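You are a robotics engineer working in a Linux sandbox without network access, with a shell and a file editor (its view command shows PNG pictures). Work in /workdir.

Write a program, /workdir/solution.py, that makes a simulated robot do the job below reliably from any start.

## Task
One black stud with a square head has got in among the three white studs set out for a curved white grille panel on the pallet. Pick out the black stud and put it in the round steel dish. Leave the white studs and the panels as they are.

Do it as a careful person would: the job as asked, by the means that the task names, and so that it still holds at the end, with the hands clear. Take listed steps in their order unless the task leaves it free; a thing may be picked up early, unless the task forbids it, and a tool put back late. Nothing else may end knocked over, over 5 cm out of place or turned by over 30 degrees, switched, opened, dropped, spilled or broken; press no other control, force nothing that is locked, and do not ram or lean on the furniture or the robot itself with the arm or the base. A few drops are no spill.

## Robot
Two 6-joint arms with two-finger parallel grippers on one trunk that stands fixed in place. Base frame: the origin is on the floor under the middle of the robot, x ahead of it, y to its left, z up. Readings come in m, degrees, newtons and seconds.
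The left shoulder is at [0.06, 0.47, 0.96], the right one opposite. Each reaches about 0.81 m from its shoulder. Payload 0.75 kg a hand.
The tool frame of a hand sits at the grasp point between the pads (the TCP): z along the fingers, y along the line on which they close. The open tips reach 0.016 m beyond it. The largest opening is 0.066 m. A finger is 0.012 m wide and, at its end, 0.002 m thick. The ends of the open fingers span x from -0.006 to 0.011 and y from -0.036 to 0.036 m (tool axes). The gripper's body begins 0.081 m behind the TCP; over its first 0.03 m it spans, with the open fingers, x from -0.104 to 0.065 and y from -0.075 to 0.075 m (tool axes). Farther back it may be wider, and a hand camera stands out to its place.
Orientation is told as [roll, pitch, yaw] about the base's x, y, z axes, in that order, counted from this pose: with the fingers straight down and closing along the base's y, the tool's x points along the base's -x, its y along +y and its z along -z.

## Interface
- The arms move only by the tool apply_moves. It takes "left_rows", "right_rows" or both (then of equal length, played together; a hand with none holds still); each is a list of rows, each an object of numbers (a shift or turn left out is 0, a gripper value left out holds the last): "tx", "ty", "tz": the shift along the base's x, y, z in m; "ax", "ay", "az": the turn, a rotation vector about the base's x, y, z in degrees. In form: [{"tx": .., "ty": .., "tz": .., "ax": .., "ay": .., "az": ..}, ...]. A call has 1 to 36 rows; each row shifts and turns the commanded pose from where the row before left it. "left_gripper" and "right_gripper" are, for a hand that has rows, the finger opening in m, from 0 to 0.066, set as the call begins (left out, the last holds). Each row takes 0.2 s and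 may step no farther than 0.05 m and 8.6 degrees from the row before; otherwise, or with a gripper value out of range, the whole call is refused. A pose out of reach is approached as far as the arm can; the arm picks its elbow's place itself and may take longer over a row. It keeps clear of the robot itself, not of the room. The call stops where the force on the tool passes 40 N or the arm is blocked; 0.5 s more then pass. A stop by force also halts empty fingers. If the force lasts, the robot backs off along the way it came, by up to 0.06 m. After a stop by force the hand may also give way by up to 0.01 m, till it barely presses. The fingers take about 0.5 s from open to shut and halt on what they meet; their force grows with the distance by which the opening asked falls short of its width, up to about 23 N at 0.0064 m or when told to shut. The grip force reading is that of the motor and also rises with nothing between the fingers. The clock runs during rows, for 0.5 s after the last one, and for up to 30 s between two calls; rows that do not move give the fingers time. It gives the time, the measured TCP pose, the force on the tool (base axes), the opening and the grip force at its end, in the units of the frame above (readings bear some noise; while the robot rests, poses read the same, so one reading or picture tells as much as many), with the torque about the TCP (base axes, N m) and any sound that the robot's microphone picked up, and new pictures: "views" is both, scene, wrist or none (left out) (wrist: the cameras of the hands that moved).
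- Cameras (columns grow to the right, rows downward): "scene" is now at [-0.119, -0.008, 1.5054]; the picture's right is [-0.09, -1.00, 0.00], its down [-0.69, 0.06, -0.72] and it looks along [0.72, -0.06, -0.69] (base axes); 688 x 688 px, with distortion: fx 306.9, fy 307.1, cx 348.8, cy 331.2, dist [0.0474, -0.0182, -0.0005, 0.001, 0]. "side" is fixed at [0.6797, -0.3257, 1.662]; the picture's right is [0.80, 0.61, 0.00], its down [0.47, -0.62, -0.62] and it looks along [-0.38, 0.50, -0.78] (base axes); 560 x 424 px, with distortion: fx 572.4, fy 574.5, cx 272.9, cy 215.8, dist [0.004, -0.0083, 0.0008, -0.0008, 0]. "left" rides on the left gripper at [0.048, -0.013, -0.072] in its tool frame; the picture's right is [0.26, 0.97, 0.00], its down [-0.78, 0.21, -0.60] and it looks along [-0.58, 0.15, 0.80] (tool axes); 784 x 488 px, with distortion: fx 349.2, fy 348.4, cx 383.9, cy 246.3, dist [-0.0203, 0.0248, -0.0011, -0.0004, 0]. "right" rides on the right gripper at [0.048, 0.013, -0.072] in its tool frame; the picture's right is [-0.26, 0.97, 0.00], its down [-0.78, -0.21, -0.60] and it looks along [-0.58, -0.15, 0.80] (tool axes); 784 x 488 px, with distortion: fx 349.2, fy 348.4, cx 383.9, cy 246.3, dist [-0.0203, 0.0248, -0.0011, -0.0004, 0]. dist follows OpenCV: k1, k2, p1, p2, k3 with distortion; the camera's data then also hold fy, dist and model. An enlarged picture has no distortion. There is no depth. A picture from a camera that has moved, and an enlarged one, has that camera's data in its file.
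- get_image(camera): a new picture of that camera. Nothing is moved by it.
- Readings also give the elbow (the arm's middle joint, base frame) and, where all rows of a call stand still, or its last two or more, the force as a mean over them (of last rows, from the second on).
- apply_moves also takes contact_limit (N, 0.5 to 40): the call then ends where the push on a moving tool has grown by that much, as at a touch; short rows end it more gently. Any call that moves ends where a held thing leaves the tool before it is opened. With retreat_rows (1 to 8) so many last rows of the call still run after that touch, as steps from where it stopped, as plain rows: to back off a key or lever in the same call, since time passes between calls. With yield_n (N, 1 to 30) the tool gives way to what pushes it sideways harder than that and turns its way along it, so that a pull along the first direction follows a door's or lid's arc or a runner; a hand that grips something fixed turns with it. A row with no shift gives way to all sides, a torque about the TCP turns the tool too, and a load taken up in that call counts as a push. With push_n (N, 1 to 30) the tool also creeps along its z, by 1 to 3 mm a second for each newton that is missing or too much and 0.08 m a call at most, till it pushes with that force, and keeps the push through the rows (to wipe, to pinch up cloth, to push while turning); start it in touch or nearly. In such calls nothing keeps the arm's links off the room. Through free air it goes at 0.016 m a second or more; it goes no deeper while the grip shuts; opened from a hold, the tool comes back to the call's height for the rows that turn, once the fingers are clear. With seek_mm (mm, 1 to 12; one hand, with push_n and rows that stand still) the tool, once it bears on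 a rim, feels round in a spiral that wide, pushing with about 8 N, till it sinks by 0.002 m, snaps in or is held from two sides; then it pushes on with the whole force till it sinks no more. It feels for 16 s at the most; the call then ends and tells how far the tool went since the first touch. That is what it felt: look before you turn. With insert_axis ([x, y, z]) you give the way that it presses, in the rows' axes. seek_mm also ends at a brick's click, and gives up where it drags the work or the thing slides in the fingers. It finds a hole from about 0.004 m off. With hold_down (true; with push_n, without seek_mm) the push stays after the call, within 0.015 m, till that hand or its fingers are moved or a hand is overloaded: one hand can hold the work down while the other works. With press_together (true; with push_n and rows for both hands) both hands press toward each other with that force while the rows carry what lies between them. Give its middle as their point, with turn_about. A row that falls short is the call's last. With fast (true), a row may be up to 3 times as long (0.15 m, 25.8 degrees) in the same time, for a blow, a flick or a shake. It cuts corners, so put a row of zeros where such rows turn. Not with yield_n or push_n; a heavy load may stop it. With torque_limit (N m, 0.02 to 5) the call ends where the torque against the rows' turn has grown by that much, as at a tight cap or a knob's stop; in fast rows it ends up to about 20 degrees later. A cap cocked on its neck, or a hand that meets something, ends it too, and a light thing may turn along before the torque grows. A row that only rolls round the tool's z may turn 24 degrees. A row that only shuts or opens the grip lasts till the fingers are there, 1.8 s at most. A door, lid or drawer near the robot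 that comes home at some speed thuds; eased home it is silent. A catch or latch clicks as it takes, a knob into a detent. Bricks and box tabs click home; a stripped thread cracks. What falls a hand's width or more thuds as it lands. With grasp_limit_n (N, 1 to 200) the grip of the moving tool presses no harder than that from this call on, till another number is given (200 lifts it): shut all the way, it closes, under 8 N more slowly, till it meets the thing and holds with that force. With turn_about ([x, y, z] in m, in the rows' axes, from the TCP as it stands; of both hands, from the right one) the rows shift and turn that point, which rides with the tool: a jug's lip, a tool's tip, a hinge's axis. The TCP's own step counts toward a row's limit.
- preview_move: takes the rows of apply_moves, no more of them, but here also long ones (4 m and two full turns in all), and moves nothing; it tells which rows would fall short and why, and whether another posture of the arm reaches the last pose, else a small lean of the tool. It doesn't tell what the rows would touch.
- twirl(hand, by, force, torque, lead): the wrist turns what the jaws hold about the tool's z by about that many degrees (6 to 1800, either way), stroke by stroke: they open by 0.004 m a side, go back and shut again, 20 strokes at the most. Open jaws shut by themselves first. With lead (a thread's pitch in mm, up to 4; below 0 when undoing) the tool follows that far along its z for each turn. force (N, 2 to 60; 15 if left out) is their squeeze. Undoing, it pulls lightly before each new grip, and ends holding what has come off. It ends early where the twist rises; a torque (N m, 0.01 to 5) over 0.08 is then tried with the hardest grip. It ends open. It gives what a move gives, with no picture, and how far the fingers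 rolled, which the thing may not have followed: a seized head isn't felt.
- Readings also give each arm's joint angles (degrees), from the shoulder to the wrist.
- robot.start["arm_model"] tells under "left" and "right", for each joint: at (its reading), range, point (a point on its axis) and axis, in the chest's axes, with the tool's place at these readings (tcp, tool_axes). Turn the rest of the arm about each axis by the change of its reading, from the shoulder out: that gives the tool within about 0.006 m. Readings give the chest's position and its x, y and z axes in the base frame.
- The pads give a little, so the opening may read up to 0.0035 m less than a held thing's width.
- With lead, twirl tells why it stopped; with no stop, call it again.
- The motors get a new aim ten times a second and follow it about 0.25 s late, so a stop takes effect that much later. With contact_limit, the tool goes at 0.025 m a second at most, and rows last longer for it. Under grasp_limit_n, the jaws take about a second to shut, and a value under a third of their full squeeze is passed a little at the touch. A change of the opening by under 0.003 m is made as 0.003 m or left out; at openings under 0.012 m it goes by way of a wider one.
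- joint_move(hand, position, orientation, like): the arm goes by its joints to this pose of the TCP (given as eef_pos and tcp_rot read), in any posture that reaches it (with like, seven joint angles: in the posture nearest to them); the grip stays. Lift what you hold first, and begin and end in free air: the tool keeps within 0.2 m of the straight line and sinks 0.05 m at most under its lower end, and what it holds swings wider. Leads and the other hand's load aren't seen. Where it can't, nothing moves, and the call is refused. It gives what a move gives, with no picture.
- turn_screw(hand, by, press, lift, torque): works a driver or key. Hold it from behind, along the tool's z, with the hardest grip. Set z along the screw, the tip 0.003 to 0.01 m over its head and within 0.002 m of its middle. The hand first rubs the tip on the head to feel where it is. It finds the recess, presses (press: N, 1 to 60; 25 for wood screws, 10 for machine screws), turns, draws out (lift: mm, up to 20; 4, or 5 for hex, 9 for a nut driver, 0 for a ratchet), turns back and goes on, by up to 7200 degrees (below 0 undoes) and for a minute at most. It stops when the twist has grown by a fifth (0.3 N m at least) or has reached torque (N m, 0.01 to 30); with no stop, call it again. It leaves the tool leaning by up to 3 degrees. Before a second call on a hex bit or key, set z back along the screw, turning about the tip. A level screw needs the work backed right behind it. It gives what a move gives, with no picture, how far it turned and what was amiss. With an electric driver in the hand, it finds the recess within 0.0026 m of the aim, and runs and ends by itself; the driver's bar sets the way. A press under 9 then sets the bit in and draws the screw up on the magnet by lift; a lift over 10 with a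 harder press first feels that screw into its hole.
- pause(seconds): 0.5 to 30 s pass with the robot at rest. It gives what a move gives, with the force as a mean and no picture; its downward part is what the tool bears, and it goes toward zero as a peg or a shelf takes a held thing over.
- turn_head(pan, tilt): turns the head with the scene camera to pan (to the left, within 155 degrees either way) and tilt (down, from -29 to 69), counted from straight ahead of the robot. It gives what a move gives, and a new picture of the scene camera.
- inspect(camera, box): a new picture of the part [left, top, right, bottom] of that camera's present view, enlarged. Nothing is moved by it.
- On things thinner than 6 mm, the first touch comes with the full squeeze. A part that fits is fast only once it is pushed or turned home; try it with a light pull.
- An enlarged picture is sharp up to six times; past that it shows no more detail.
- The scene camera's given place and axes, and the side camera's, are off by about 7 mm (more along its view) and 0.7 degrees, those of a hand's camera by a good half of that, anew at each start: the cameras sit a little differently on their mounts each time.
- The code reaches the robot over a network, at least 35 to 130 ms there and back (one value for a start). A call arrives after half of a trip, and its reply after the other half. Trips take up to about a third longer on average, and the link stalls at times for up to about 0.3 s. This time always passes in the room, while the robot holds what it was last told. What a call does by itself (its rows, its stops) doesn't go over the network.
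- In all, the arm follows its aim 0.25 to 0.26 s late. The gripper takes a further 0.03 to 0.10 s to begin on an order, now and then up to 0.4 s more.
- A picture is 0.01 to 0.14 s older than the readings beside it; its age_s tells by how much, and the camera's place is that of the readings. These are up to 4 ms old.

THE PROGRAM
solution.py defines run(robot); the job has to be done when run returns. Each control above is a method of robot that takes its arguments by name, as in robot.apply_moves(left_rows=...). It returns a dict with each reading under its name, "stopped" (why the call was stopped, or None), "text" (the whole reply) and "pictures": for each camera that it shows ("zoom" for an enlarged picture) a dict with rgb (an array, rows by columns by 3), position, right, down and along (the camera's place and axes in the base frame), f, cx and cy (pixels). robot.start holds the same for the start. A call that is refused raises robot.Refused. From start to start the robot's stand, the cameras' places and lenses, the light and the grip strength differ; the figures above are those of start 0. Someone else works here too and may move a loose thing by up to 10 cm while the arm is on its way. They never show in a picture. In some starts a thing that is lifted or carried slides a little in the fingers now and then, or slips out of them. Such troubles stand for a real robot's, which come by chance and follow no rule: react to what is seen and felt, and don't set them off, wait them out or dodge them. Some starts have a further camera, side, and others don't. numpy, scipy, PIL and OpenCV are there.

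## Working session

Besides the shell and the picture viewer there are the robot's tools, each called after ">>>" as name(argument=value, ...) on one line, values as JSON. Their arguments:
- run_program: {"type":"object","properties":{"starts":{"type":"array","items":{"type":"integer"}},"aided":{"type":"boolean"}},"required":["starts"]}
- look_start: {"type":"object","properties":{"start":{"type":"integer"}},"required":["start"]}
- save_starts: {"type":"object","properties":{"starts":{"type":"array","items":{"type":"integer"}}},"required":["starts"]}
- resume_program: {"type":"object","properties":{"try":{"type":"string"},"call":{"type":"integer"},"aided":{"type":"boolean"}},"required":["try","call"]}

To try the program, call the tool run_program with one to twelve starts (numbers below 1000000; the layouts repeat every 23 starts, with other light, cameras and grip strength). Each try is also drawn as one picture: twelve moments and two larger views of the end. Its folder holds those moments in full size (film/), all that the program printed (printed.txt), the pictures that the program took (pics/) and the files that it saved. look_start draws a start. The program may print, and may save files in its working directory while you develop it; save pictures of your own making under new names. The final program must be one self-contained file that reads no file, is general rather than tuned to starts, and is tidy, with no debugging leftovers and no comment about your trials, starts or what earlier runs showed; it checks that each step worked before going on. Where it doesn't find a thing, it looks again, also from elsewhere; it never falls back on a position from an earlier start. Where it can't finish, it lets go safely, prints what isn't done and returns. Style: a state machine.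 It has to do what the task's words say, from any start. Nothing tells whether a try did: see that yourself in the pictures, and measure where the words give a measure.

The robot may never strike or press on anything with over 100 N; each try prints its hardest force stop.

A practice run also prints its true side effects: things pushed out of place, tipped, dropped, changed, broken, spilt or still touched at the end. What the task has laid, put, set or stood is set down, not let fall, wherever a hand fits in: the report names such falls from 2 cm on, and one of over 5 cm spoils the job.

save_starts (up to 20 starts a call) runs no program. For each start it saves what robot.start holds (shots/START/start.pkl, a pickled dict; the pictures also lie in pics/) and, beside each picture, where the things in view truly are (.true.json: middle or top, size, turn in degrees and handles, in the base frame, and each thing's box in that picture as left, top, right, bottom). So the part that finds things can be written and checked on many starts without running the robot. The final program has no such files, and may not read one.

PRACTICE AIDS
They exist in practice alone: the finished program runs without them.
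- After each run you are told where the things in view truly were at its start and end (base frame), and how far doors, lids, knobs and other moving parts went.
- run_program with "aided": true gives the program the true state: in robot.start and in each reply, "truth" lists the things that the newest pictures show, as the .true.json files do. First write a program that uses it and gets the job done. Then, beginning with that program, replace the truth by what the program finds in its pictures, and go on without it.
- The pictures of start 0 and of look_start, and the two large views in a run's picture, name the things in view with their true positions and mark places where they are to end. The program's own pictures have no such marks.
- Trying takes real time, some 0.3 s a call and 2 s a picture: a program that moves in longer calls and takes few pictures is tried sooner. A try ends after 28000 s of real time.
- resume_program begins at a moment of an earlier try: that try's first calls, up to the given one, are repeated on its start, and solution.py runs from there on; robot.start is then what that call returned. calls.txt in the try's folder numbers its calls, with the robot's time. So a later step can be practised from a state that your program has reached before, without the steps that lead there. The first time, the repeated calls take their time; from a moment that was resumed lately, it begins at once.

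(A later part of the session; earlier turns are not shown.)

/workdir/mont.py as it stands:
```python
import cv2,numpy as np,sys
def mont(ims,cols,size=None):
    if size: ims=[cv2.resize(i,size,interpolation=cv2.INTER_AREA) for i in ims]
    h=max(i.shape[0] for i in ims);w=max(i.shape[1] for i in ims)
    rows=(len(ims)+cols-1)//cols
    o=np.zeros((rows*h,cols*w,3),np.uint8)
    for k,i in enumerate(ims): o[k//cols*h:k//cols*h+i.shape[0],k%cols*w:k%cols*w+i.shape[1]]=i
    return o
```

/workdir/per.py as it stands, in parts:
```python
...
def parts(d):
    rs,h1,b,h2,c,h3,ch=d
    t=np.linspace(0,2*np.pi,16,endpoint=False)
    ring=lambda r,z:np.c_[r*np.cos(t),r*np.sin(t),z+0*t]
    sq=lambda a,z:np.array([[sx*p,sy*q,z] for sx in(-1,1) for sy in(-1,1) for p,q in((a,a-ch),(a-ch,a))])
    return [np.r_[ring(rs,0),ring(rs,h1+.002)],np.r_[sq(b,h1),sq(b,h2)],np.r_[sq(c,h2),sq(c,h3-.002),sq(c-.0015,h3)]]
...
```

```bash
mkdir -p /workdir/src; cd /workdir; cat > src/1_head.py <<'E'
"""Pick the black stud off the grille panel and set it down in the steel dish.

The head camera finds the stud and the dish. The hand camera then guides the
fingers: the panel's holes tell how the hand truly stands over the panel, and
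the fingers' outlines tell how the camera sits on the hand.

Lengths are in metres and angles in radians unless a name says otherwise.
"""
from collections import namedtuple

import cv2
import numpy as np
from scipy import ndimage
from scipy.optimize import least_squares
from scipy.spatial.transform import Rotation

UP = np.array([0.0, 0.0, 1.0])

# The parts.
HOLE_RADIUS, HOLE_PITCH = 0.0072, 0.0253
STEM_RADIUS, BODY_HALF, CAP_HALF = 0.0062, 0.0093, 0.0084
STEM_TOP, BODY_TOP, CAP_TOP = 0.012, 0.0205, 0.029
DISH_RADIUS, DISH_FLOOR_RADIUS, DISH_DEPTH = 0.0735, 0.063, 0.039

# A finger's outline in the tool frame, y counted outward from its pad:
# outer edge, the two corners of the tip, inner edge.
FINGER = 1e-3 * np.array([[16.1, 16.6, -20.0], [8.9, 0.45, 16.4],
                          [-1.2, 0.1, 15.55], [-19.2, 5.1, -35.0]])


def turn(rotvec):
    return Rotation.from_rotvec(rotvec).as_matrix()


def unit(v):
    return v / np.linalg.norm(v, axis=-1, keepdims=True)


def circle(count):
    angle = np.linspace(0, 2 * np.pi, count, endpoint=False)
    return np.c_[np.cos(angle), np.sin(angle), np.zeros(count)]


def grid(centre, reach, step):
    """Points of a level disc."""
    ticks = np.arange(-round(reach / step), round(reach / step) + 1) * step
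    shifts = np.stack(np.meshgrid(ticks, ticks, [0.0]), -1).reshape(-1, 3)
    return centre + shifts[np.linalg.norm(shifts, axis=1) <= reach + 1e-9]


def sample(image, pixels, outside=0.0):
    return ndimage.map_coordinates(image, [pixels[..., 1], pixels[..., 0]],
                                   order=1, cval=outside)

E
cat > src/2_see.py <<'E'

# ---------------------------------------------------------------- seeing

class View:
    """An undistorted grey picture with its camera's place and axes."""

    def __init__(self, picture):
        self.lens = np.array([[picture["f"], 0, picture["cx"]],
                              [0, picture.get("fy", picture["f"]), picture["cy"]],
                              [0, 0, 1.0]])
        grey = np.asarray(picture["rgb"], np.float32).mean(2)
        if picture.get("dist") is not None:
            grey = cv2.undistort(grey, self.lens, np.array(picture["dist"], float))
        self.grey = cv2.GaussianBlur(grey, (0, 0), 0.7)
        self.white = np.percentile(self.grey, 97)
        self.origin = np.array(picture["position"], float)
        self.axes = Rotation.from_matrix(
            np.c_[picture["right"], picture["down"], picture["along"]]).as_matrix()
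        log = cv2.GaussianBlur(np.log(self.grey + 8), (0, 0), 1.2)
        self.slopes = cv2.Sobel(log, -1, 1, 0) / 8, cv2.Sobel(log, -1, 0, 1) / 8

    def pixels(self, points):
        seen = (points - self.origin) @ (self.axes @ self.lens.T)
        return seen[..., :2] / np.maximum(seen[..., 2:], 1e-4)

    def rays(self, pixels):
        ones = np.ones_like(pixels[..., :1])
        return np.concatenate([pixels, ones], -1) @ (self.axes @ np.linalg.inv(self.lens)).T

    def normals(self, points, tangents):
        """Where in the picture it goes across edges with these tangents."""
        along = unit(self.pixels(points + 1e-4 * unit(tangents)) - self.pixels(points) + 1e-9)
        return along[..., ::-1] * [1, -1]

    def edge(self, pixels, normals):
        """The strength of an edge with these normals at these pixels."""
        gx, gy = (sample(slope, pixels) for slope in self.slopes)
        across = np.abs(gx * normals[..., 0] + gy * normals[..., 1])
        along = np.abs(gx * normals[..., 1] - gy * normals[..., 0])
        return np.maximum(across - 2 * along, 0)


def find_holes(view):
    """Outlines of the dark ellipses in white surfaces, and their normals."""
    white = (view.grey > 0.68 * view.white).astype(np.uint8)
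    contours, tree = cv2.findContours(white, cv2.RETR_CCOMP, cv2.CHAIN_APPROX_NONE)
    ring, steps = circle(24)[:, :2], np.arange(-2.5, 2.51, 0.25)
    outlines, normals = [], []
    for contour, links in zip(contours, tree[0] if contours else []):
        if links[3] < 0 or len(contour) < 24:
            continue
        centre, size, angle = cv2.fitEllipse(contour)
        half, axes = np.array(size) / 2, turn(np.radians(angle) * UP)[:2, :2]
        if not half.min() > 3.5:
            continue
        radii = np.linalg.norm((contour[:, 0] - centre) @ axes / half, axis=1)
        if np.abs(radii - 1).max() > 0.08 + 1 / half.min():
            continue
        points, out = ring * half @ axes.T + centre, unit(ring / half @ axes.T)
        profiles = sample(view.grey, points[:, None] + out[:, None] * steps[:, None])
        weights = np.maximum(np.gradient(profiles, axis=1), 0) ** 4 + 1e-9
        outlines.append(points + out * (weights @ steps / weights.sum(1))[:, None])
        normals.append(out)
    return np.array(outlines), np.array(normals)


def circle_centres(outlines):
    mean = outlines.mean(1, keepdims=True)
    points = outlines - mean
    normal = points.transpose(0, 2, 1) @ points + 1e-15 * np.eye(2)
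    moment = points.transpose(0, 2, 1) @ (points ** 2).sum(-1, keepdims=True)
    return mean[:, 0] + np.linalg.solve(normal, moment)[..., 0] / 2


Panel = namedtuple("Panel", "tilt drop holes")


def fit_panel(view, tilt_doubt):
    """The panel's face as the holes show it, or None.

    tilt is the turn that makes the camera's axes true, drop the camera's height
    over the face, holes the holes' middles as seen from the camera's place.
    """
    outlines, normals = find_holes(view)
    if len(outlines) < 6:
        return None
    sizes = np.sqrt([cv2.contourArea(o.astype(np.float32)) / np.pi for o in outlines])

    def flat(x):
        rays = view.rays(outlines + x[3] * normals) @ turn([x[0], x[1], 0]).T
        return rays[..., :2] * x[2] / np.maximum(-rays[..., 2:], 0.01)

    def misfit(x):
        points = flat(x)
        radii = np.linalg.norm(points - circle_centres(points)[:, None], axis=2)
        return (radii / HOLE_RADIUS - 1) * sizes[:, None]

    def spacing(x, kept):
        centres = circle_centres(flat(x)[kept])
        gaps = np.sort(np.linalg.norm(centres[:, None] - centres, axis=2), axis=1)[:, 1]
        return gaps[np.abs(gaps / HOLE_PITCH - 1) < 0.12]

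    def errors(x, kept):
        return np.r_[misfit(x)[kept].ravel(), x[:2] / tilt_doubt, x[3] * 10]

    x = np.array([0.0, 0.0, 1.0, 0.0])
    x[2] = 1 / np.median(misfit(x).mean(1) / sizes + 1)
    kept = np.ones(len(outlines), bool)
    for _ in range(2):
        x = least_squares(errors, x, args=(kept,), loss="cauchy", f_scale=0.5,
                          x_scale=[0.01, 0.01, 0.001, 0.1], max_nfev=40).x
        spread = np.sqrt((misfit(x) ** 2).mean(1))
        kept = spread < 0.5 + 0.03 * sizes
        if kept.sum() < 6:
            return None
    gaps = spacing(x, kept)
    if len(gaps) < 4 or np.hypot(x[0], x[1]) > np.radians(12):
        return None
    x[2] *= HOLE_PITCH / np.median(gaps)
    holes = np.c_[circle_centres(flat(x)[kept]), np.full(kept.sum(), -x[2])]
    return Panel(turn([x[0], x[1], 0]), x[2], holes)


def fit_fingers(view, tcp, tool, gap):
    """How far the hand camera sits from its told place, in the tool's axes.

    Gives the share of the fingers' outline that was found, and the shift.
    """
    points, tangents = [], []
    for side in (-1, 1):
        corners = (FINGER + [0, gap / 2, 0]) * [1, side, 1] @ tool.T
        for k, count, first, last in ((0, 12, 0.3, 0.97), (1, 6, 0.15, 0.85), (2, 12, 0.03, 0.7)):
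            edge = corners[k + 1] - corners[k]
            points += [corners[k] + share * edge for share in np.linspace(first, last, count)]
            tangents += [edge] * count
    points = np.array(points)
    normals = view.normals(tcp + points, np.array(tangents))
    ticks = np.arange(-16, 17) * 1e-3
    shifts = np.stack(np.meshgrid(ticks, ticks, ticks), -1).reshape(-1, 3)
    shifts = shifts[np.linalg.norm(shifts, axis=1) < 0.017]
    strength = view.edge(view.pixels(tcp + points - shifts[:, None]), normals)
    votes = (strength / (strength + 0.02)).mean(1)

    def drawn(x):
        return view.pixels(tcp + (points - x[:3]) @ turn(x[3:]))

    fits = []
    for _ in range(5):
        x = np.r_[shifts[votes.argmax()], 0, 0, 0]
        votes[np.linalg.norm(shifts - x[:3], axis=1) < 0.003] = 0
        for width in (5, 3, 2):
            steps = np.arange(-width, width + 0.01, 0.2)
            lines = drawn(x)[:, None] + normals[:, None] * steps[:, None]
            strength = view.edge(lines, normals[:, None])
            peak = strength.argmax(1)
            found = (peak > 0) & (peak < len(steps) - 1) & (strength.max(1) > 0.01)
            marks = lines[np.arange(len(peak)), peak]
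            x = least_squares(
                lambda x: np.r_[((drawn(x) - marks) * normals).sum(1)[found] / 0.7, x / 0.0055],
                x, loss="soft_l1", x_scale=0.001, max_nfev=20).x
        miss = ((drawn(x) - marks) * normals).sum(1)
        fits.append(((found * np.exp(-miss ** 2 / 2)).mean(), x[:3] @ tool))
    return max(fits, key=lambda fit: fit[0])


def stud_solids():
    """Corner points of the stem, the body and the cap, about the body's middle."""
    def square(half, z):
        return [[sx * a, sy * b, z] for sx in (-1, 1) for sy in (-1, 1)
                for a, b in ((half, half - 0.0007), (half - 0.0007, half))]

    stem = np.r_[circle(16) * STEM_RADIUS, circle(16) * STEM_RADIUS + BODY_TOP * UP]
    body = square(BODY_HALF, STEM_TOP) + square(BODY_HALF, BODY_TOP)
    cap = (square(CAP_HALF, BODY_TOP) + square(CAP_HALF, CAP_TOP - 0.002)
           + square(CAP_HALF - 0.0015, CAP_TOP))
    return [np.array(solid) - HEAD_HEIGHT * UP for solid in (stem, body, cap)]


HEAD_HEIGHT = 0.019
STUD_SOLIDS = stud_solids()


def stud_template(view, head, axes, margin):
    """Offsets from a stud's head to points just inside its outline, just
    outside it, and all over it, on a plane that faces the camera."""
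    scale, half = 5000, 150
    sight = unit(head - view.origin)
    across = unit(np.cross(sight, UP + 1e-6))
    plane = np.array([across, np.cross(sight, across)])
    distance = np.linalg.norm(head - view.origin)
    mask = np.zeros((2 * half, 2 * half), np.uint8)
    for solid in STUD_SOLIDS:
        points = solid @ axes.T
        flat = points @ plane.T / (1 + points @ sight / distance)[:, None]
        cv2.fillConvexPoly(mask, cv2.convexHull(np.int32(np.round(flat * scale) + half)), 1)
    depth = (cv2.distanceTransform(mask, cv2.DIST_L2, 5)
             - cv2.distanceTransform(1 - mask, cv2.DIST_L2, 5)) / scale

    def rim(level):
        contours = cv2.findContours(np.uint8(depth > level), cv2.RETR_EXTERNAL,
                                    cv2.CHAIN_APPROX_NONE)[0]
        line = max(contours, key=len)[:, 0]
        return line[np.linspace(0, len(line), 48, endpoint=False).astype(int)]

    filling = np.argwhere(depth[::18, ::18] > margin)[:, ::-1] * 18
    return [(cells - half) / scale @ plane for cells in (rim(margin), rim(-margin), filling)]


Stud = namedtuple("Stud", "score head axes")


def match_stud(view, light, heads, poses, margin):
    """For each head position, the score of the pose that fits best, and that pose."""
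    best, which = np.full(len(heads), -9.0), np.zeros(len(heads), int)
    for k, axes in enumerate(poses):
        inner, outer, filling = (
            sample(light, view.pixels(heads[:, None] + offsets), 0.3).mean(1)
            for offsets in stud_template(view, heads.mean(0), axes, margin))
        score = outer - 1.5 * inner - 3 * filling
        which[score > best] = k
        best = np.maximum(best, score)
    return best, which


def find_stud(view, near, reach):
    """The best match for an all-black stud standing on the level of near."""
    light = np.clip((view.grey / view.white - 0.25) / 0.25, 0, 1)
    heads = grid(near + HEAD_HEIGHT * UP, reach, 0.002)
    core = 0.005 * np.r_[np.eye(3), -np.eye(3), [-2.5 * UP]]
    heads = heads[sample(light, view.pixels(heads[:, None] + core), 1.0).mean(1) < 0.15]
    poses = [turn(a * UP) for a in np.radians(np.arange(0, 90, 22.5))]
    tiles = np.unique(np.round((heads - near) / 0.05), axis=0, return_inverse=True)[1].ravel()
    scores, which = np.zeros(len(heads)), np.zeros(len(heads), int)
    for tile in np.unique(tiles):
        chosen = tiles == tile
        scores[chosen], which[chosen] = match_stud(view, light, heads[chosen], poses, 0.0015)
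    found = []
    for _ in range(min(3, len(heads))):
        k = scores.argmax()
        head, axes = heads[k], poses[which[k]]
        scores[np.linalg.norm(heads - head, axis=1) < 0.008] = -9
        for span, step, twist, margin in ((0.004, 0.0007, 10, 0.0008), (0.0012, 0.0003, 4, 0.0005)):
            trials = grid(head, span, step)
            turned = [turn(np.radians(twist * j) * UP) @ axes for j in range(-2, 3)]
            score, pose = match_stud(view, light, trials, turned, margin)
            head, axes = trials[score.argmax()], turned[pose[score.argmax()]]
        found.append(Stud(score.max(), head, axes))
    return max(found, key=lambda stud: stud.score, default=None)


def find_dish(view, near, reach):
    """The score and the middle of the best match for the dish's rim on the level of near."""
    spokes = circle(72)
    far = spokes @ unit((near - view.origin) * [1, 1, 0]) > 0.2
    offsets = np.r_[spokes * DISH_RADIUS, spokes[far] * DISH_FLOOR_RADIUS - DISH_DEPTH * UP]
    tangents = np.cross(UP, np.r_[spokes, spokes[far]])
    for span, step, slack in ((reach, 0.004, (-0.002, 0, 0.002)), (0.005, 0.001, (-0.001, 0, 0.001))):
        middles = grid(near, span, step)
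        points = middles[:, None] + offsets
        normals = view.normals(points, tangents)
        strength = np.max([view.edge(view.pixels(points + s * np.cross(tangents, UP)), normals)
                           for s in slack], axis=0)
        scores = (strength / (strength + 0.02)).mean(1)
        near = middles[scores.argmax()]
    return scores.max(), near

E
cat > lib.py <<'E'
import pickle,glob,time
exec(open('/workdir/src/1_head.py').read()+open('/workdir/src/2_see.py').read())
from mont import mont
from common import rot_of
np.set_printoptions(suppress=True,linewidth=220)
def draw_stud(v,st,size=240,g=.6):
    im=cv2.cvtColor((255*np.clip(v.grey/255,0,1)**g).astype(np.uint8),cv2.COLOR_GRAY2BGR)
    u=v.pixels(st.head);k=size/(v.lens[0,0]*.06/np.linalg.norm(st.head-v.origin))
    A=np.array([[k,0,size/2-k*u[0]],[0,k,size/2-k*u[1]]]);im=cv2.warpAffine(im,A,(size,size))
    for s in STUD_SOLIDS:
        h=cv2.convexHull(np.float32((v.pixels(s@st.axes.T+st.head)-u)*k+size/2))
        cv2.polylines(im,[np.int32(h*16)],True,(0,0,255),1,cv2.LINE_AA,4)
    cv2.putText(im,f'{st.score:.2f}',(2,12),0,.45,(0,200,255));return im
E
cat > b1.py <<'E'
from lib import *
ims=[]
for st in (2,3,4,5):
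    log=pickle.load(open(f'runs/006_start{st}/log.pkl','rb'));S=np.array(log[0][1]['truth'][0]['centre']);D=log[0][1]['truth'][1]['centre']
    v=View(log[2][1]['pictures']['zoom']);t=time.time();P=fit_panel(v,.003);z=v.origin[2]-P.drop;v.axes=P.tilt@v.axes
    s=find_stud(v,np.r_[.65,0,z],.2);ims.append(draw_stud(v,s));t1=time.time()
    sc,d=find_dish(v,np.r_[.5,0,z+.002],.2)
    print(st,'scene z',round(z,4),np.degrees(Rotation.from_matrix(P.tilt).as_rotvec()).round(1),round(s.score,2),((s.head-S)*1e3).round(1),'dish',round(sc,2),((d-D)*1e3).round(1),round(t1-t,1),round(time.time()-t1,1))
    for i,(n,r) in enumerate(log[3:]):
        if i%10 not in (2,3,6,7):continue
        v=View(list(r['pictures'].values())[0]);P=fit_panel(v,.1)
        if P is None: print(st,n,None);continue
        v.axes=P.tilt@v.axes;z=v.origin[2]-P.drop;t=time.time();s=find_stud(v,np.r_[S[:2],z],.05)
        print(' ',n.ljust(6),len(P.holes),np.degrees(Rotation.from_matrix(P.tilt).as_rotvec()[:2]).round(1),round(z,4),round(s.score,2),((s.head-S)[:2]*1e3).round(1),round(np.degrees(np.arctan2(s.axes[1,0],s.axes[0,0]))),end='\n' if i%10==7 else ' |')
        if i%10 in(2,7):ims.append(draw_stud(v,s))
cv2.imwrite('m1.png',mont(ims,5))
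E
python3 b1.py
```

```text
Traceback (most recent call last):
  File "/workdir/b1.py", line 5, in <module>
    v=View(log[2][1]['pictures']['zoom']);t=time.time();P=fit_panel(v,.003);z=v.origin[2]-P.drop;v.axes=P.tilt@v.axes
                                                                                          ^^^^^^
AttributeError: 'NoneType' object has no attribute 'drop'
```

View /workdir/m1.png

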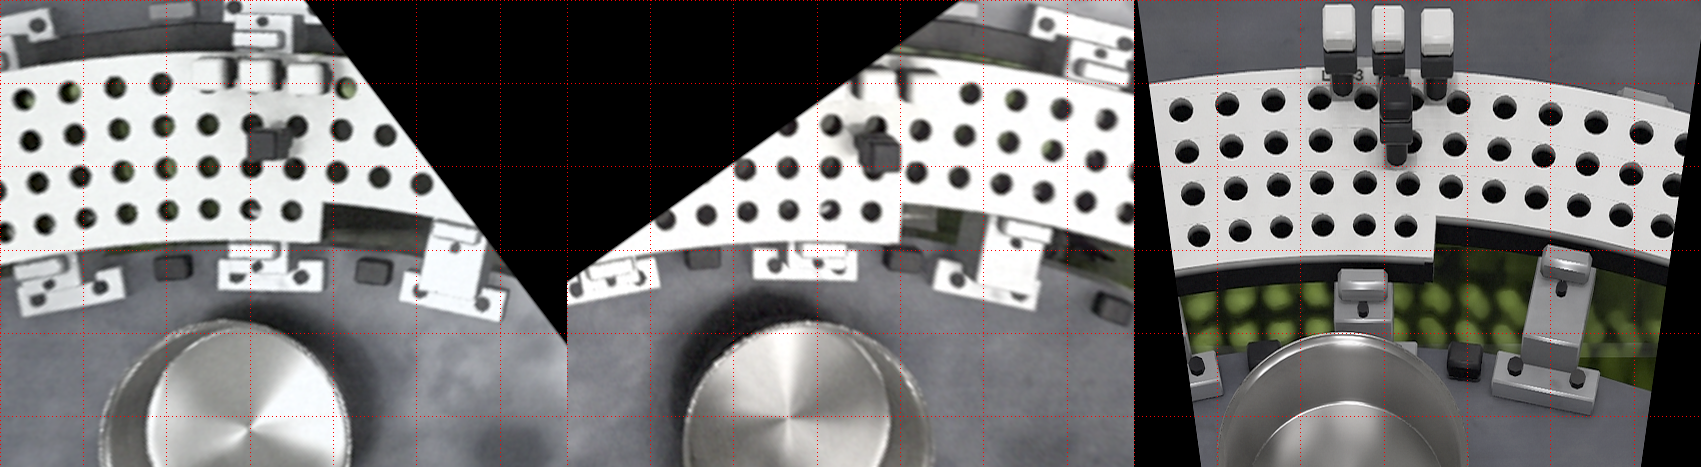

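```bash
cd /workdir && ls && cat src/1_head.py && cat src/2_see.py
```

```text
a1.py
a10.py
a2.py
a3.py
a4.py
a5.py
a6.py
a7.py
a8.py
a9.py
b1.py
common.py
finger.pkl
kin.py
lib.py
m1.png
m2.png
m3.png
mont.py
per.py
pics
runs
shots
show.py
solution.py
src
start0
tr.py
"""Pick the black stud off the grille panel and set it down in the steel dish.

The head camera finds the stud and the dish. The hand camera then guides the
fingers: the panel's holes tell how the hand truly stands over the panel, and
the fingers' outlines tell how the camera sits on the hand.

Lengths are in metres and angles in radians unless a name says otherwise.
"""
from collections import namedtuple

import cv2
import numpy as np
from scipy import ndimage
from scipy.optimize import least_squares
from scipy.spatial.transform import Rotation

UP = np.array([0.0, 0.0, 1.0])

# The parts.
HOLE_RADIUS, HOLE_PITCH = 0.0072, 0.0253
STEM_RADIUS, BODY_HALF, CAP_HALF = 0.0062, 0.0093, 0.0084
STEM_TOP, BODY_TOP, CAP_TOP = 0.012, 0.0205, 0.029
DISH_RADIUS, DISH_FLOOR_RADIUS, DISH_DEPTH = 0.0735, 0.063, 0.039

# A finger's outline in the tool frame, y counted outward from its pad:
# outer edge, the two corners of the tip, inner edge.
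FINGER = 1e-3 * np.array([[16.1, 16.6, -20.0], [8.9, 0.45, 16.4],
                          [-1.2, 0.1, 15.55], [-19.2, 5.1, -35.0]])


def turn(rotvec):
    return Rotation.from_rotvec(rotvec).as_matrix()


def unit(v):
    return v / np.linalg.norm(v, axis=-1, keepdims=True)


def circle(count):
    angle = np.linspace(0, 2 * np.pi, count, endpoint=False)
    return np.c_[np.cos(angle), np.sin(angle), np.zeros(count)]


def grid(centre, reach, step):
    """Points of a level disc."""
    ticks = np.arange(-round(reach / step), round(reach / step) + 1) * step
    shifts = np.stack(np.meshgrid(ticks, ticks, [0.0]), -1).reshape(-1, 3)
    return centre + shifts[np.linalg.norm(shifts, axis=1) <= reach + 1e-9]


def sample(image, pixels, outside=0.0):
    return ndimage.map_coordinates(image, [pixels[..., 1], pixels[..., 0]],
                                   order=1, cval=outside)


# ---------------------------------------------------------------- seeing

class View:
    """An undistorted grey picture with its camera's place and axes."""

    def __init__(self, picture):
        self.lens = np.array([[picture["f"], 0, picture["cx"]],
                              [0, picture.get("fy", picture["f"]), picture["cy"]],
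                              [0, 0, 1.0]])
        grey = np.asarray(picture["rgb"], np.float32).mean(2)
        if picture.get("dist") is not None:
            grey = cv2.undistort(grey, self.lens, np.array(picture["dist"], float))
        self.grey = cv2.GaussianBlur(grey, (0, 0), 0.7)
        self.white = np.percentile(self.grey, 97)
        self.origin = np.array(picture["position"], float)
        self.axes = Rotation.from_matrix(
            np.c_[picture["right"], picture["down"], picture["along"]]).as_matrix()
        log = cv2.GaussianBlur(np.log(self.grey + 8), (0, 0), 1.2)
        self.slopes = cv2.Sobel(log, -1, 1, 0) / 8, cv2.Sobel(log, -1, 0, 1) / 8

    def pixels(self, points):
        seen = (points - self.origin) @ (self.axes @ self.lens.T)
        return seen[..., :2] / np.maximum(seen[..., 2:], 1e-4)

    def rays(self, pixels):
        ones = np.ones_like(pixels[..., :1])
        return np.concatenate([pixels, ones], -1) @ (self.axes @ np.linalg.inv(self.lens)).T

    def normals(self, points, tangents):
        """Where in the picture it goes across edges with these tangents."""
        along = unit(self.pixels(points + 1e-4 * unit(tangents)) - self.pixels(points) + 1e-9)
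        return along[..., ::-1] * [1, -1]

    def edge(self, pixels, normals):
        """The strength of an edge with these normals at these pixels."""
        gx, gy = (sample(slope, pixels) for slope in self.slopes)
        across = np.abs(gx * normals[..., 0] + gy * normals[..., 1])
        along = np.abs(gx * normals[..., 1] - gy * normals[..., 0])
        return np.maximum(across - 2 * along, 0)


def find_holes(view):
    """Outlines of the dark ellipses in white surfaces, and their normals."""
    white = (view.grey > 0.68 * view.white).astype(np.uint8)
    contours, tree = cv2.findContours(white, cv2.RETR_CCOMP, cv2.CHAIN_APPROX_NONE)
    ring, steps = circle(24)[:, :2], np.arange(-2.5, 2.51, 0.25)
    outlines, normals = [], []
    for contour, links in zip(contours, tree[0] if contours else []):
        if links[3] < 0 or len(contour) < 24:
            continue
        centre, size, angle = cv2.fitEllipse(contour)
        half, axes = np.array(size) / 2, turn(np.radians(angle) * UP)[:2, :2]
        if not half.min() > 3.5:
            continue
        radii = np.linalg.norm((contour[:, 0] - centre) @ axes / half, axis=1)
        if np.abs(radii - 1).max() > 0.08 + 1 / half.min():
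            continue
        points, out = ring * half @ axes.T + centre, unit(ring / half @ axes.T)
        profiles = sample(view.grey, points[:, None] + out[:, None] * steps[:, None])
        weights = np.maximum(np.gradient(profiles, axis=1), 0) ** 4 + 1e-9
        outlines.append(points + out * (weights @ steps / weights.sum(1))[:, None])
        normals.append(out)
    return np.array(outlines), np.array(normals)


def circle_centres(outlines):
    mean = outlines.mean(1, keepdims=True)
    points = outlines - mean
    normal = points.transpose(0, 2, 1) @ points + 1e-15 * np.eye(2)
    moment = points.transpose(0, 2, 1) @ (points ** 2).sum(-1, keepdims=True)
    return mean[:, 0] + np.linalg.solve(normal, moment)[..., 0] / 2


Panel = namedtuple("Panel", "tilt drop holes")


def fit_panel(view, tilt_doubt):
    """The panel's face as the holes show it, or None.

    tilt is the turn that makes the camera's axes true, drop the camera's height
    over the face, holes the holes' middles as seen from the camera's place.
    """
    outlines, normals = find_holes(view)
    if len(outlines) < 6:
        return None
    sizes = np.sqrt([cv2.contourArea(o.astype(np.float32)) / np.pi for o in outlines])

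    def flat(x):
        rays = view.rays(outlines + x[3] * normals) @ turn([x[0], x[1], 0]).T
        return rays[..., :2] * x[2] / np.maximum(-rays[..., 2:], 0.01)

    def misfit(x):
        points = flat(x)
        radii = np.linalg.norm(points - circle_centres(points)[:, None], axis=2)
        return (radii / HOLE_RADIUS - 1) * sizes[:, None]

    def spacing(x, kept):
        centres = circle_centres(flat(x)[kept])
        gaps = np.sort(np.linalg.norm(centres[:, None] - centres, axis=2), axis=1)[:, 1]
        return gaps[np.abs(gaps / HOLE_PITCH - 1) < 0.12]

    def errors(x, kept):
        return np.r_[misfit(x)[kept].ravel(), x[:2] / tilt_doubt, x[3] * 10]

    x = np.array([0.0, 0.0, 1.0, 0.0])
    x[2] = 1 / np.median(misfit(x).mean(1) / sizes + 1)
    kept = np.ones(len(outlines), bool)
    for _ in range(2):
        x = least_squares(errors, x, args=(kept,), loss="cauchy", f_scale=0.5,
                          x_scale=[0.01, 0.01, 0.001, 0.1], max_nfev=40).x
        spread = np.sqrt((misfit(x) ** 2).mean(1))
        kept = spread < 0.5 + 0.03 * sizes
        if kept.sum() < 6:
            return None
    gaps = spacing(x, kept)
    if len(gaps) < 4 or np.hypot(x[0], x[1]) > np.radians(12):
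        return None
    x[2] *= HOLE_PITCH / np.median(gaps)
    holes = np.c_[circle_centres(flat(x)[kept]), np.full(kept.sum(), -x[2])]
    return Panel(turn([x[0], x[1], 0]), x[2], holes)


def fit_fingers(view, tcp, tool, gap):
    """How far the hand camera sits from its told place, in the tool's axes.

    Gives the share of the fingers' outline that was found, and the shift.
    """
    points, tangents = [], []
    for side in (-1, 1):
        corners = (FINGER + [0, gap / 2, 0]) * [1, side, 1] @ tool.T
        for k, count, first, last in ((0, 12, 0.3, 0.97), (1, 6, 0.15, 0.85), (2, 12, 0.03, 0.7)):
            edge = corners[k + 1] - corners[k]
            points += [corners[k] + share * edge for share in np.linspace(first, last, count)]
            tangents += [edge] * count
    points = np.array(points)
    normals = view.normals(tcp + points, np.array(tangents))
    ticks = np.arange(-16, 17) * 1e-3
    shifts = np.stack(np.meshgrid(ticks, ticks, ticks), -1).reshape(-1, 3)
    shifts = shifts[np.linalg.norm(shifts, axis=1) < 0.017]
    strength = view.edge(view.pixels(tcp + points - shifts[:, None]), normals)
    votes = (strength / (strength + 0.02)).mean(1)

    def drawn(x):
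        return view.pixels(tcp + (points - x[:3]) @ turn(x[3:]))

    fits = []
    for _ in range(5):
        x = np.r_[shifts[votes.argmax()], 0, 0, 0]
        votes[np.linalg.norm(shifts - x[:3], axis=1) < 0.003] = 0
        for width in (5, 3, 2):
            steps = np.arange(-width, width + 0.01, 0.2)
            lines = drawn(x)[:, None] + normals[:, None] * steps[:, None]
            strength = view.edge(lines, normals[:, None])
            peak = strength.argmax(1)
            found = (peak > 0) & (peak < len(steps) - 1) & (strength.max(1) > 0.01)
            marks = lines[np.arange(len(peak)), peak]
            x = least_squares(
                lambda x: np.r_[((drawn(x) - marks) * normals).sum(1)[found] / 0.7, x / 0.0055],
                x, loss="soft_l1", x_scale=0.001, max_nfev=20).x
        miss = ((drawn(x) - marks) * normals).sum(1)
        fits.append(((found * np.exp(-miss ** 2 / 2)).mean(), x[:3] @ tool))
    return max(fits, key=lambda fit: fit[0])


def stud_solids():
    """Corner points of the stem, the body and the cap, about the body's middle."""
    def square(half, z):
        return [[sx * a, sy * b, z] for sx in (-1, 1) for sy in (-1, 1)
                for a, b in ((half, half - 0.0007), (half - 0.0007, half))]

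    stem = np.r_[circle(16) * STEM_RADIUS, circle(16) * STEM_RADIUS + BODY_TOP * UP]
    body = square(BODY_HALF, STEM_TOP) + square(BODY_HALF, BODY_TOP)
    cap = (square(CAP_HALF, BODY_TOP) + square(CAP_HALF, CAP_TOP - 0.002)
           + square(CAP_HALF - 0.0015, CAP_TOP))
    return [np.array(solid) - HEAD_HEIGHT * UP for solid in (stem, body, cap)]


HEAD_HEIGHT = 0.019
STUD_SOLIDS = stud_solids()


def stud_template(view, head, axes, margin):
    """Offsets from a stud's head to points just inside its outline, just
    outside it, and all over it, on a plane that faces the camera."""
    scale, half = 5000, 150
    sight = unit(head - view.origin)
    across = unit(np.cross(sight, UP + 1e-6))
    plane = np.array([across, np.cross(sight, across)])
    distance = np.linalg.norm(head - view.origin)
    mask = np.zeros((2 * half, 2 * half), np.uint8)
    for solid in STUD_SOLIDS:
        points = solid @ axes.T
        flat = points @ plane.T / (1 + points @ sight / distance)[:, None]
        cv2.fillConvexPoly(mask, cv2.convexHull(np.int32(np.round(flat * scale) + half)), 1)
    depth = (cv2.distanceTransform(mask, cv2.DIST_L2, 5)
             - cv2.distanceTransform(1 - mask, cv2.DIST_L2, 5)) / scale

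    def rim(level):
        contours = cv2.findContours(np.uint8(depth > level), cv2.RETR_EXTERNAL,
                                    cv2.CHAIN_APPROX_NONE)[0]
        line = max(contours, key=len)[:, 0]
        return line[np.linspace(0, len(line), 48, endpoint=False).astype(int)]

    filling = np.argwhere(depth[::18, ::18] > margin)[:, ::-1] * 18
    return [(cells - half) / scale @ plane for cells in (rim(margin), rim(-margin), filling)]


Stud = namedtuple("Stud", "score head axes")


def match_stud(view, light, heads, poses, margin):
    """For each head position, the score of the pose that fits best, and that pose."""
    best, which = np.full(len(heads), -9.0), np.zeros(len(heads), int)
    for k, axes in enumerate(poses):
        inner, outer, filling = (
            sample(light, view.pixels(heads[:, None] + offsets), 0.3).mean(1)
            for offsets in stud_template(view, heads.mean(0), axes, margin))
        score = outer - 1.5 * inner - 3 * filling
        which[score > best] = k
        best = np.maximum(best, score)
    return best, which


def find_stud(view, near, reach):
    """The best match for an all-black stud standing on the level of near."""
    light = np.clip((view.grey / view.white - 0.25) / 0.25, 0, 1)
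    heads = grid(near + HEAD_HEIGHT * UP, reach, 0.002)
    core = 0.005 * np.r_[np.eye(3), -np.eye(3), [-2.5 * UP]]
    heads = heads[sample(light, view.pixels(heads[:, None] + core), 1.0).mean(1) < 0.15]
    poses = [turn(a * UP) for a in np.radians(np.arange(0, 90, 22.5))]
    tiles = np.unique(np.round((heads - near) / 0.05), axis=0, return_inverse=True)[1].ravel()
    scores, which = np.zeros(len(heads)), np.zeros(len(heads), int)
    for tile in np.unique(tiles):
        chosen = tiles == tile
        scores[chosen], which[chosen] = match_stud(view, light, heads[chosen], poses, 0.0015)
    found = []
    for _ in range(min(3, len(heads))):
        k = scores.argmax()
        head, axes = heads[k], poses[which[k]]
        scores[np.linalg.norm(heads - head, axis=1) < 0.008] = -9
        for span, step, twist, margin in ((0.004, 0.0007, 10, 0.0008), (0.0012, 0.0003, 4, 0.0005)):
            trials = grid(head, span, step)
            turned = [turn(np.radians(twist * j) * UP) @ axes for j in range(-2, 3)]
            score, pose = match_stud(view, light, trials, turned, margin)
            head, axes = trials[score.argmax()], turned[pose[score.argmax()]]
        found.append(Stud(score.max(), head, axes))
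    return max(found, key=lambda stud: stud.score, default=None)


def find_dish(view, near, reach):
    """The score and the middle of the best match for the dish's rim on the level of near."""
    spokes = circle(72)
    far = spokes @ unit((near - view.origin) * [1, 1, 0]) > 0.2
    offsets = np.r_[spokes * DISH_RADIUS, spokes[far] * DISH_FLOOR_RADIUS - DISH_DEPTH * UP]
    tangents = np.cross(UP, np.r_[spokes, spokes[far]])
    for span, step, slack in ((reach, 0.004, (-0.002, 0, 0.002)), (0.005, 0.001, (-0.001, 0, 0.001))):
        middles = grid(near, span, step)
        points = middles[:, None] + offsets
        normals = view.normals(points, tangents)
        strength = np.max([view.edge(view.pixels(points + s * np.cross(tangents, UP)), normals)
                           for s in slack], axis=0)
        scores = (strength / (strength + 0.02)).mean(1)
        near = middles[scores.argmax()]
    return scores.max(), near
```

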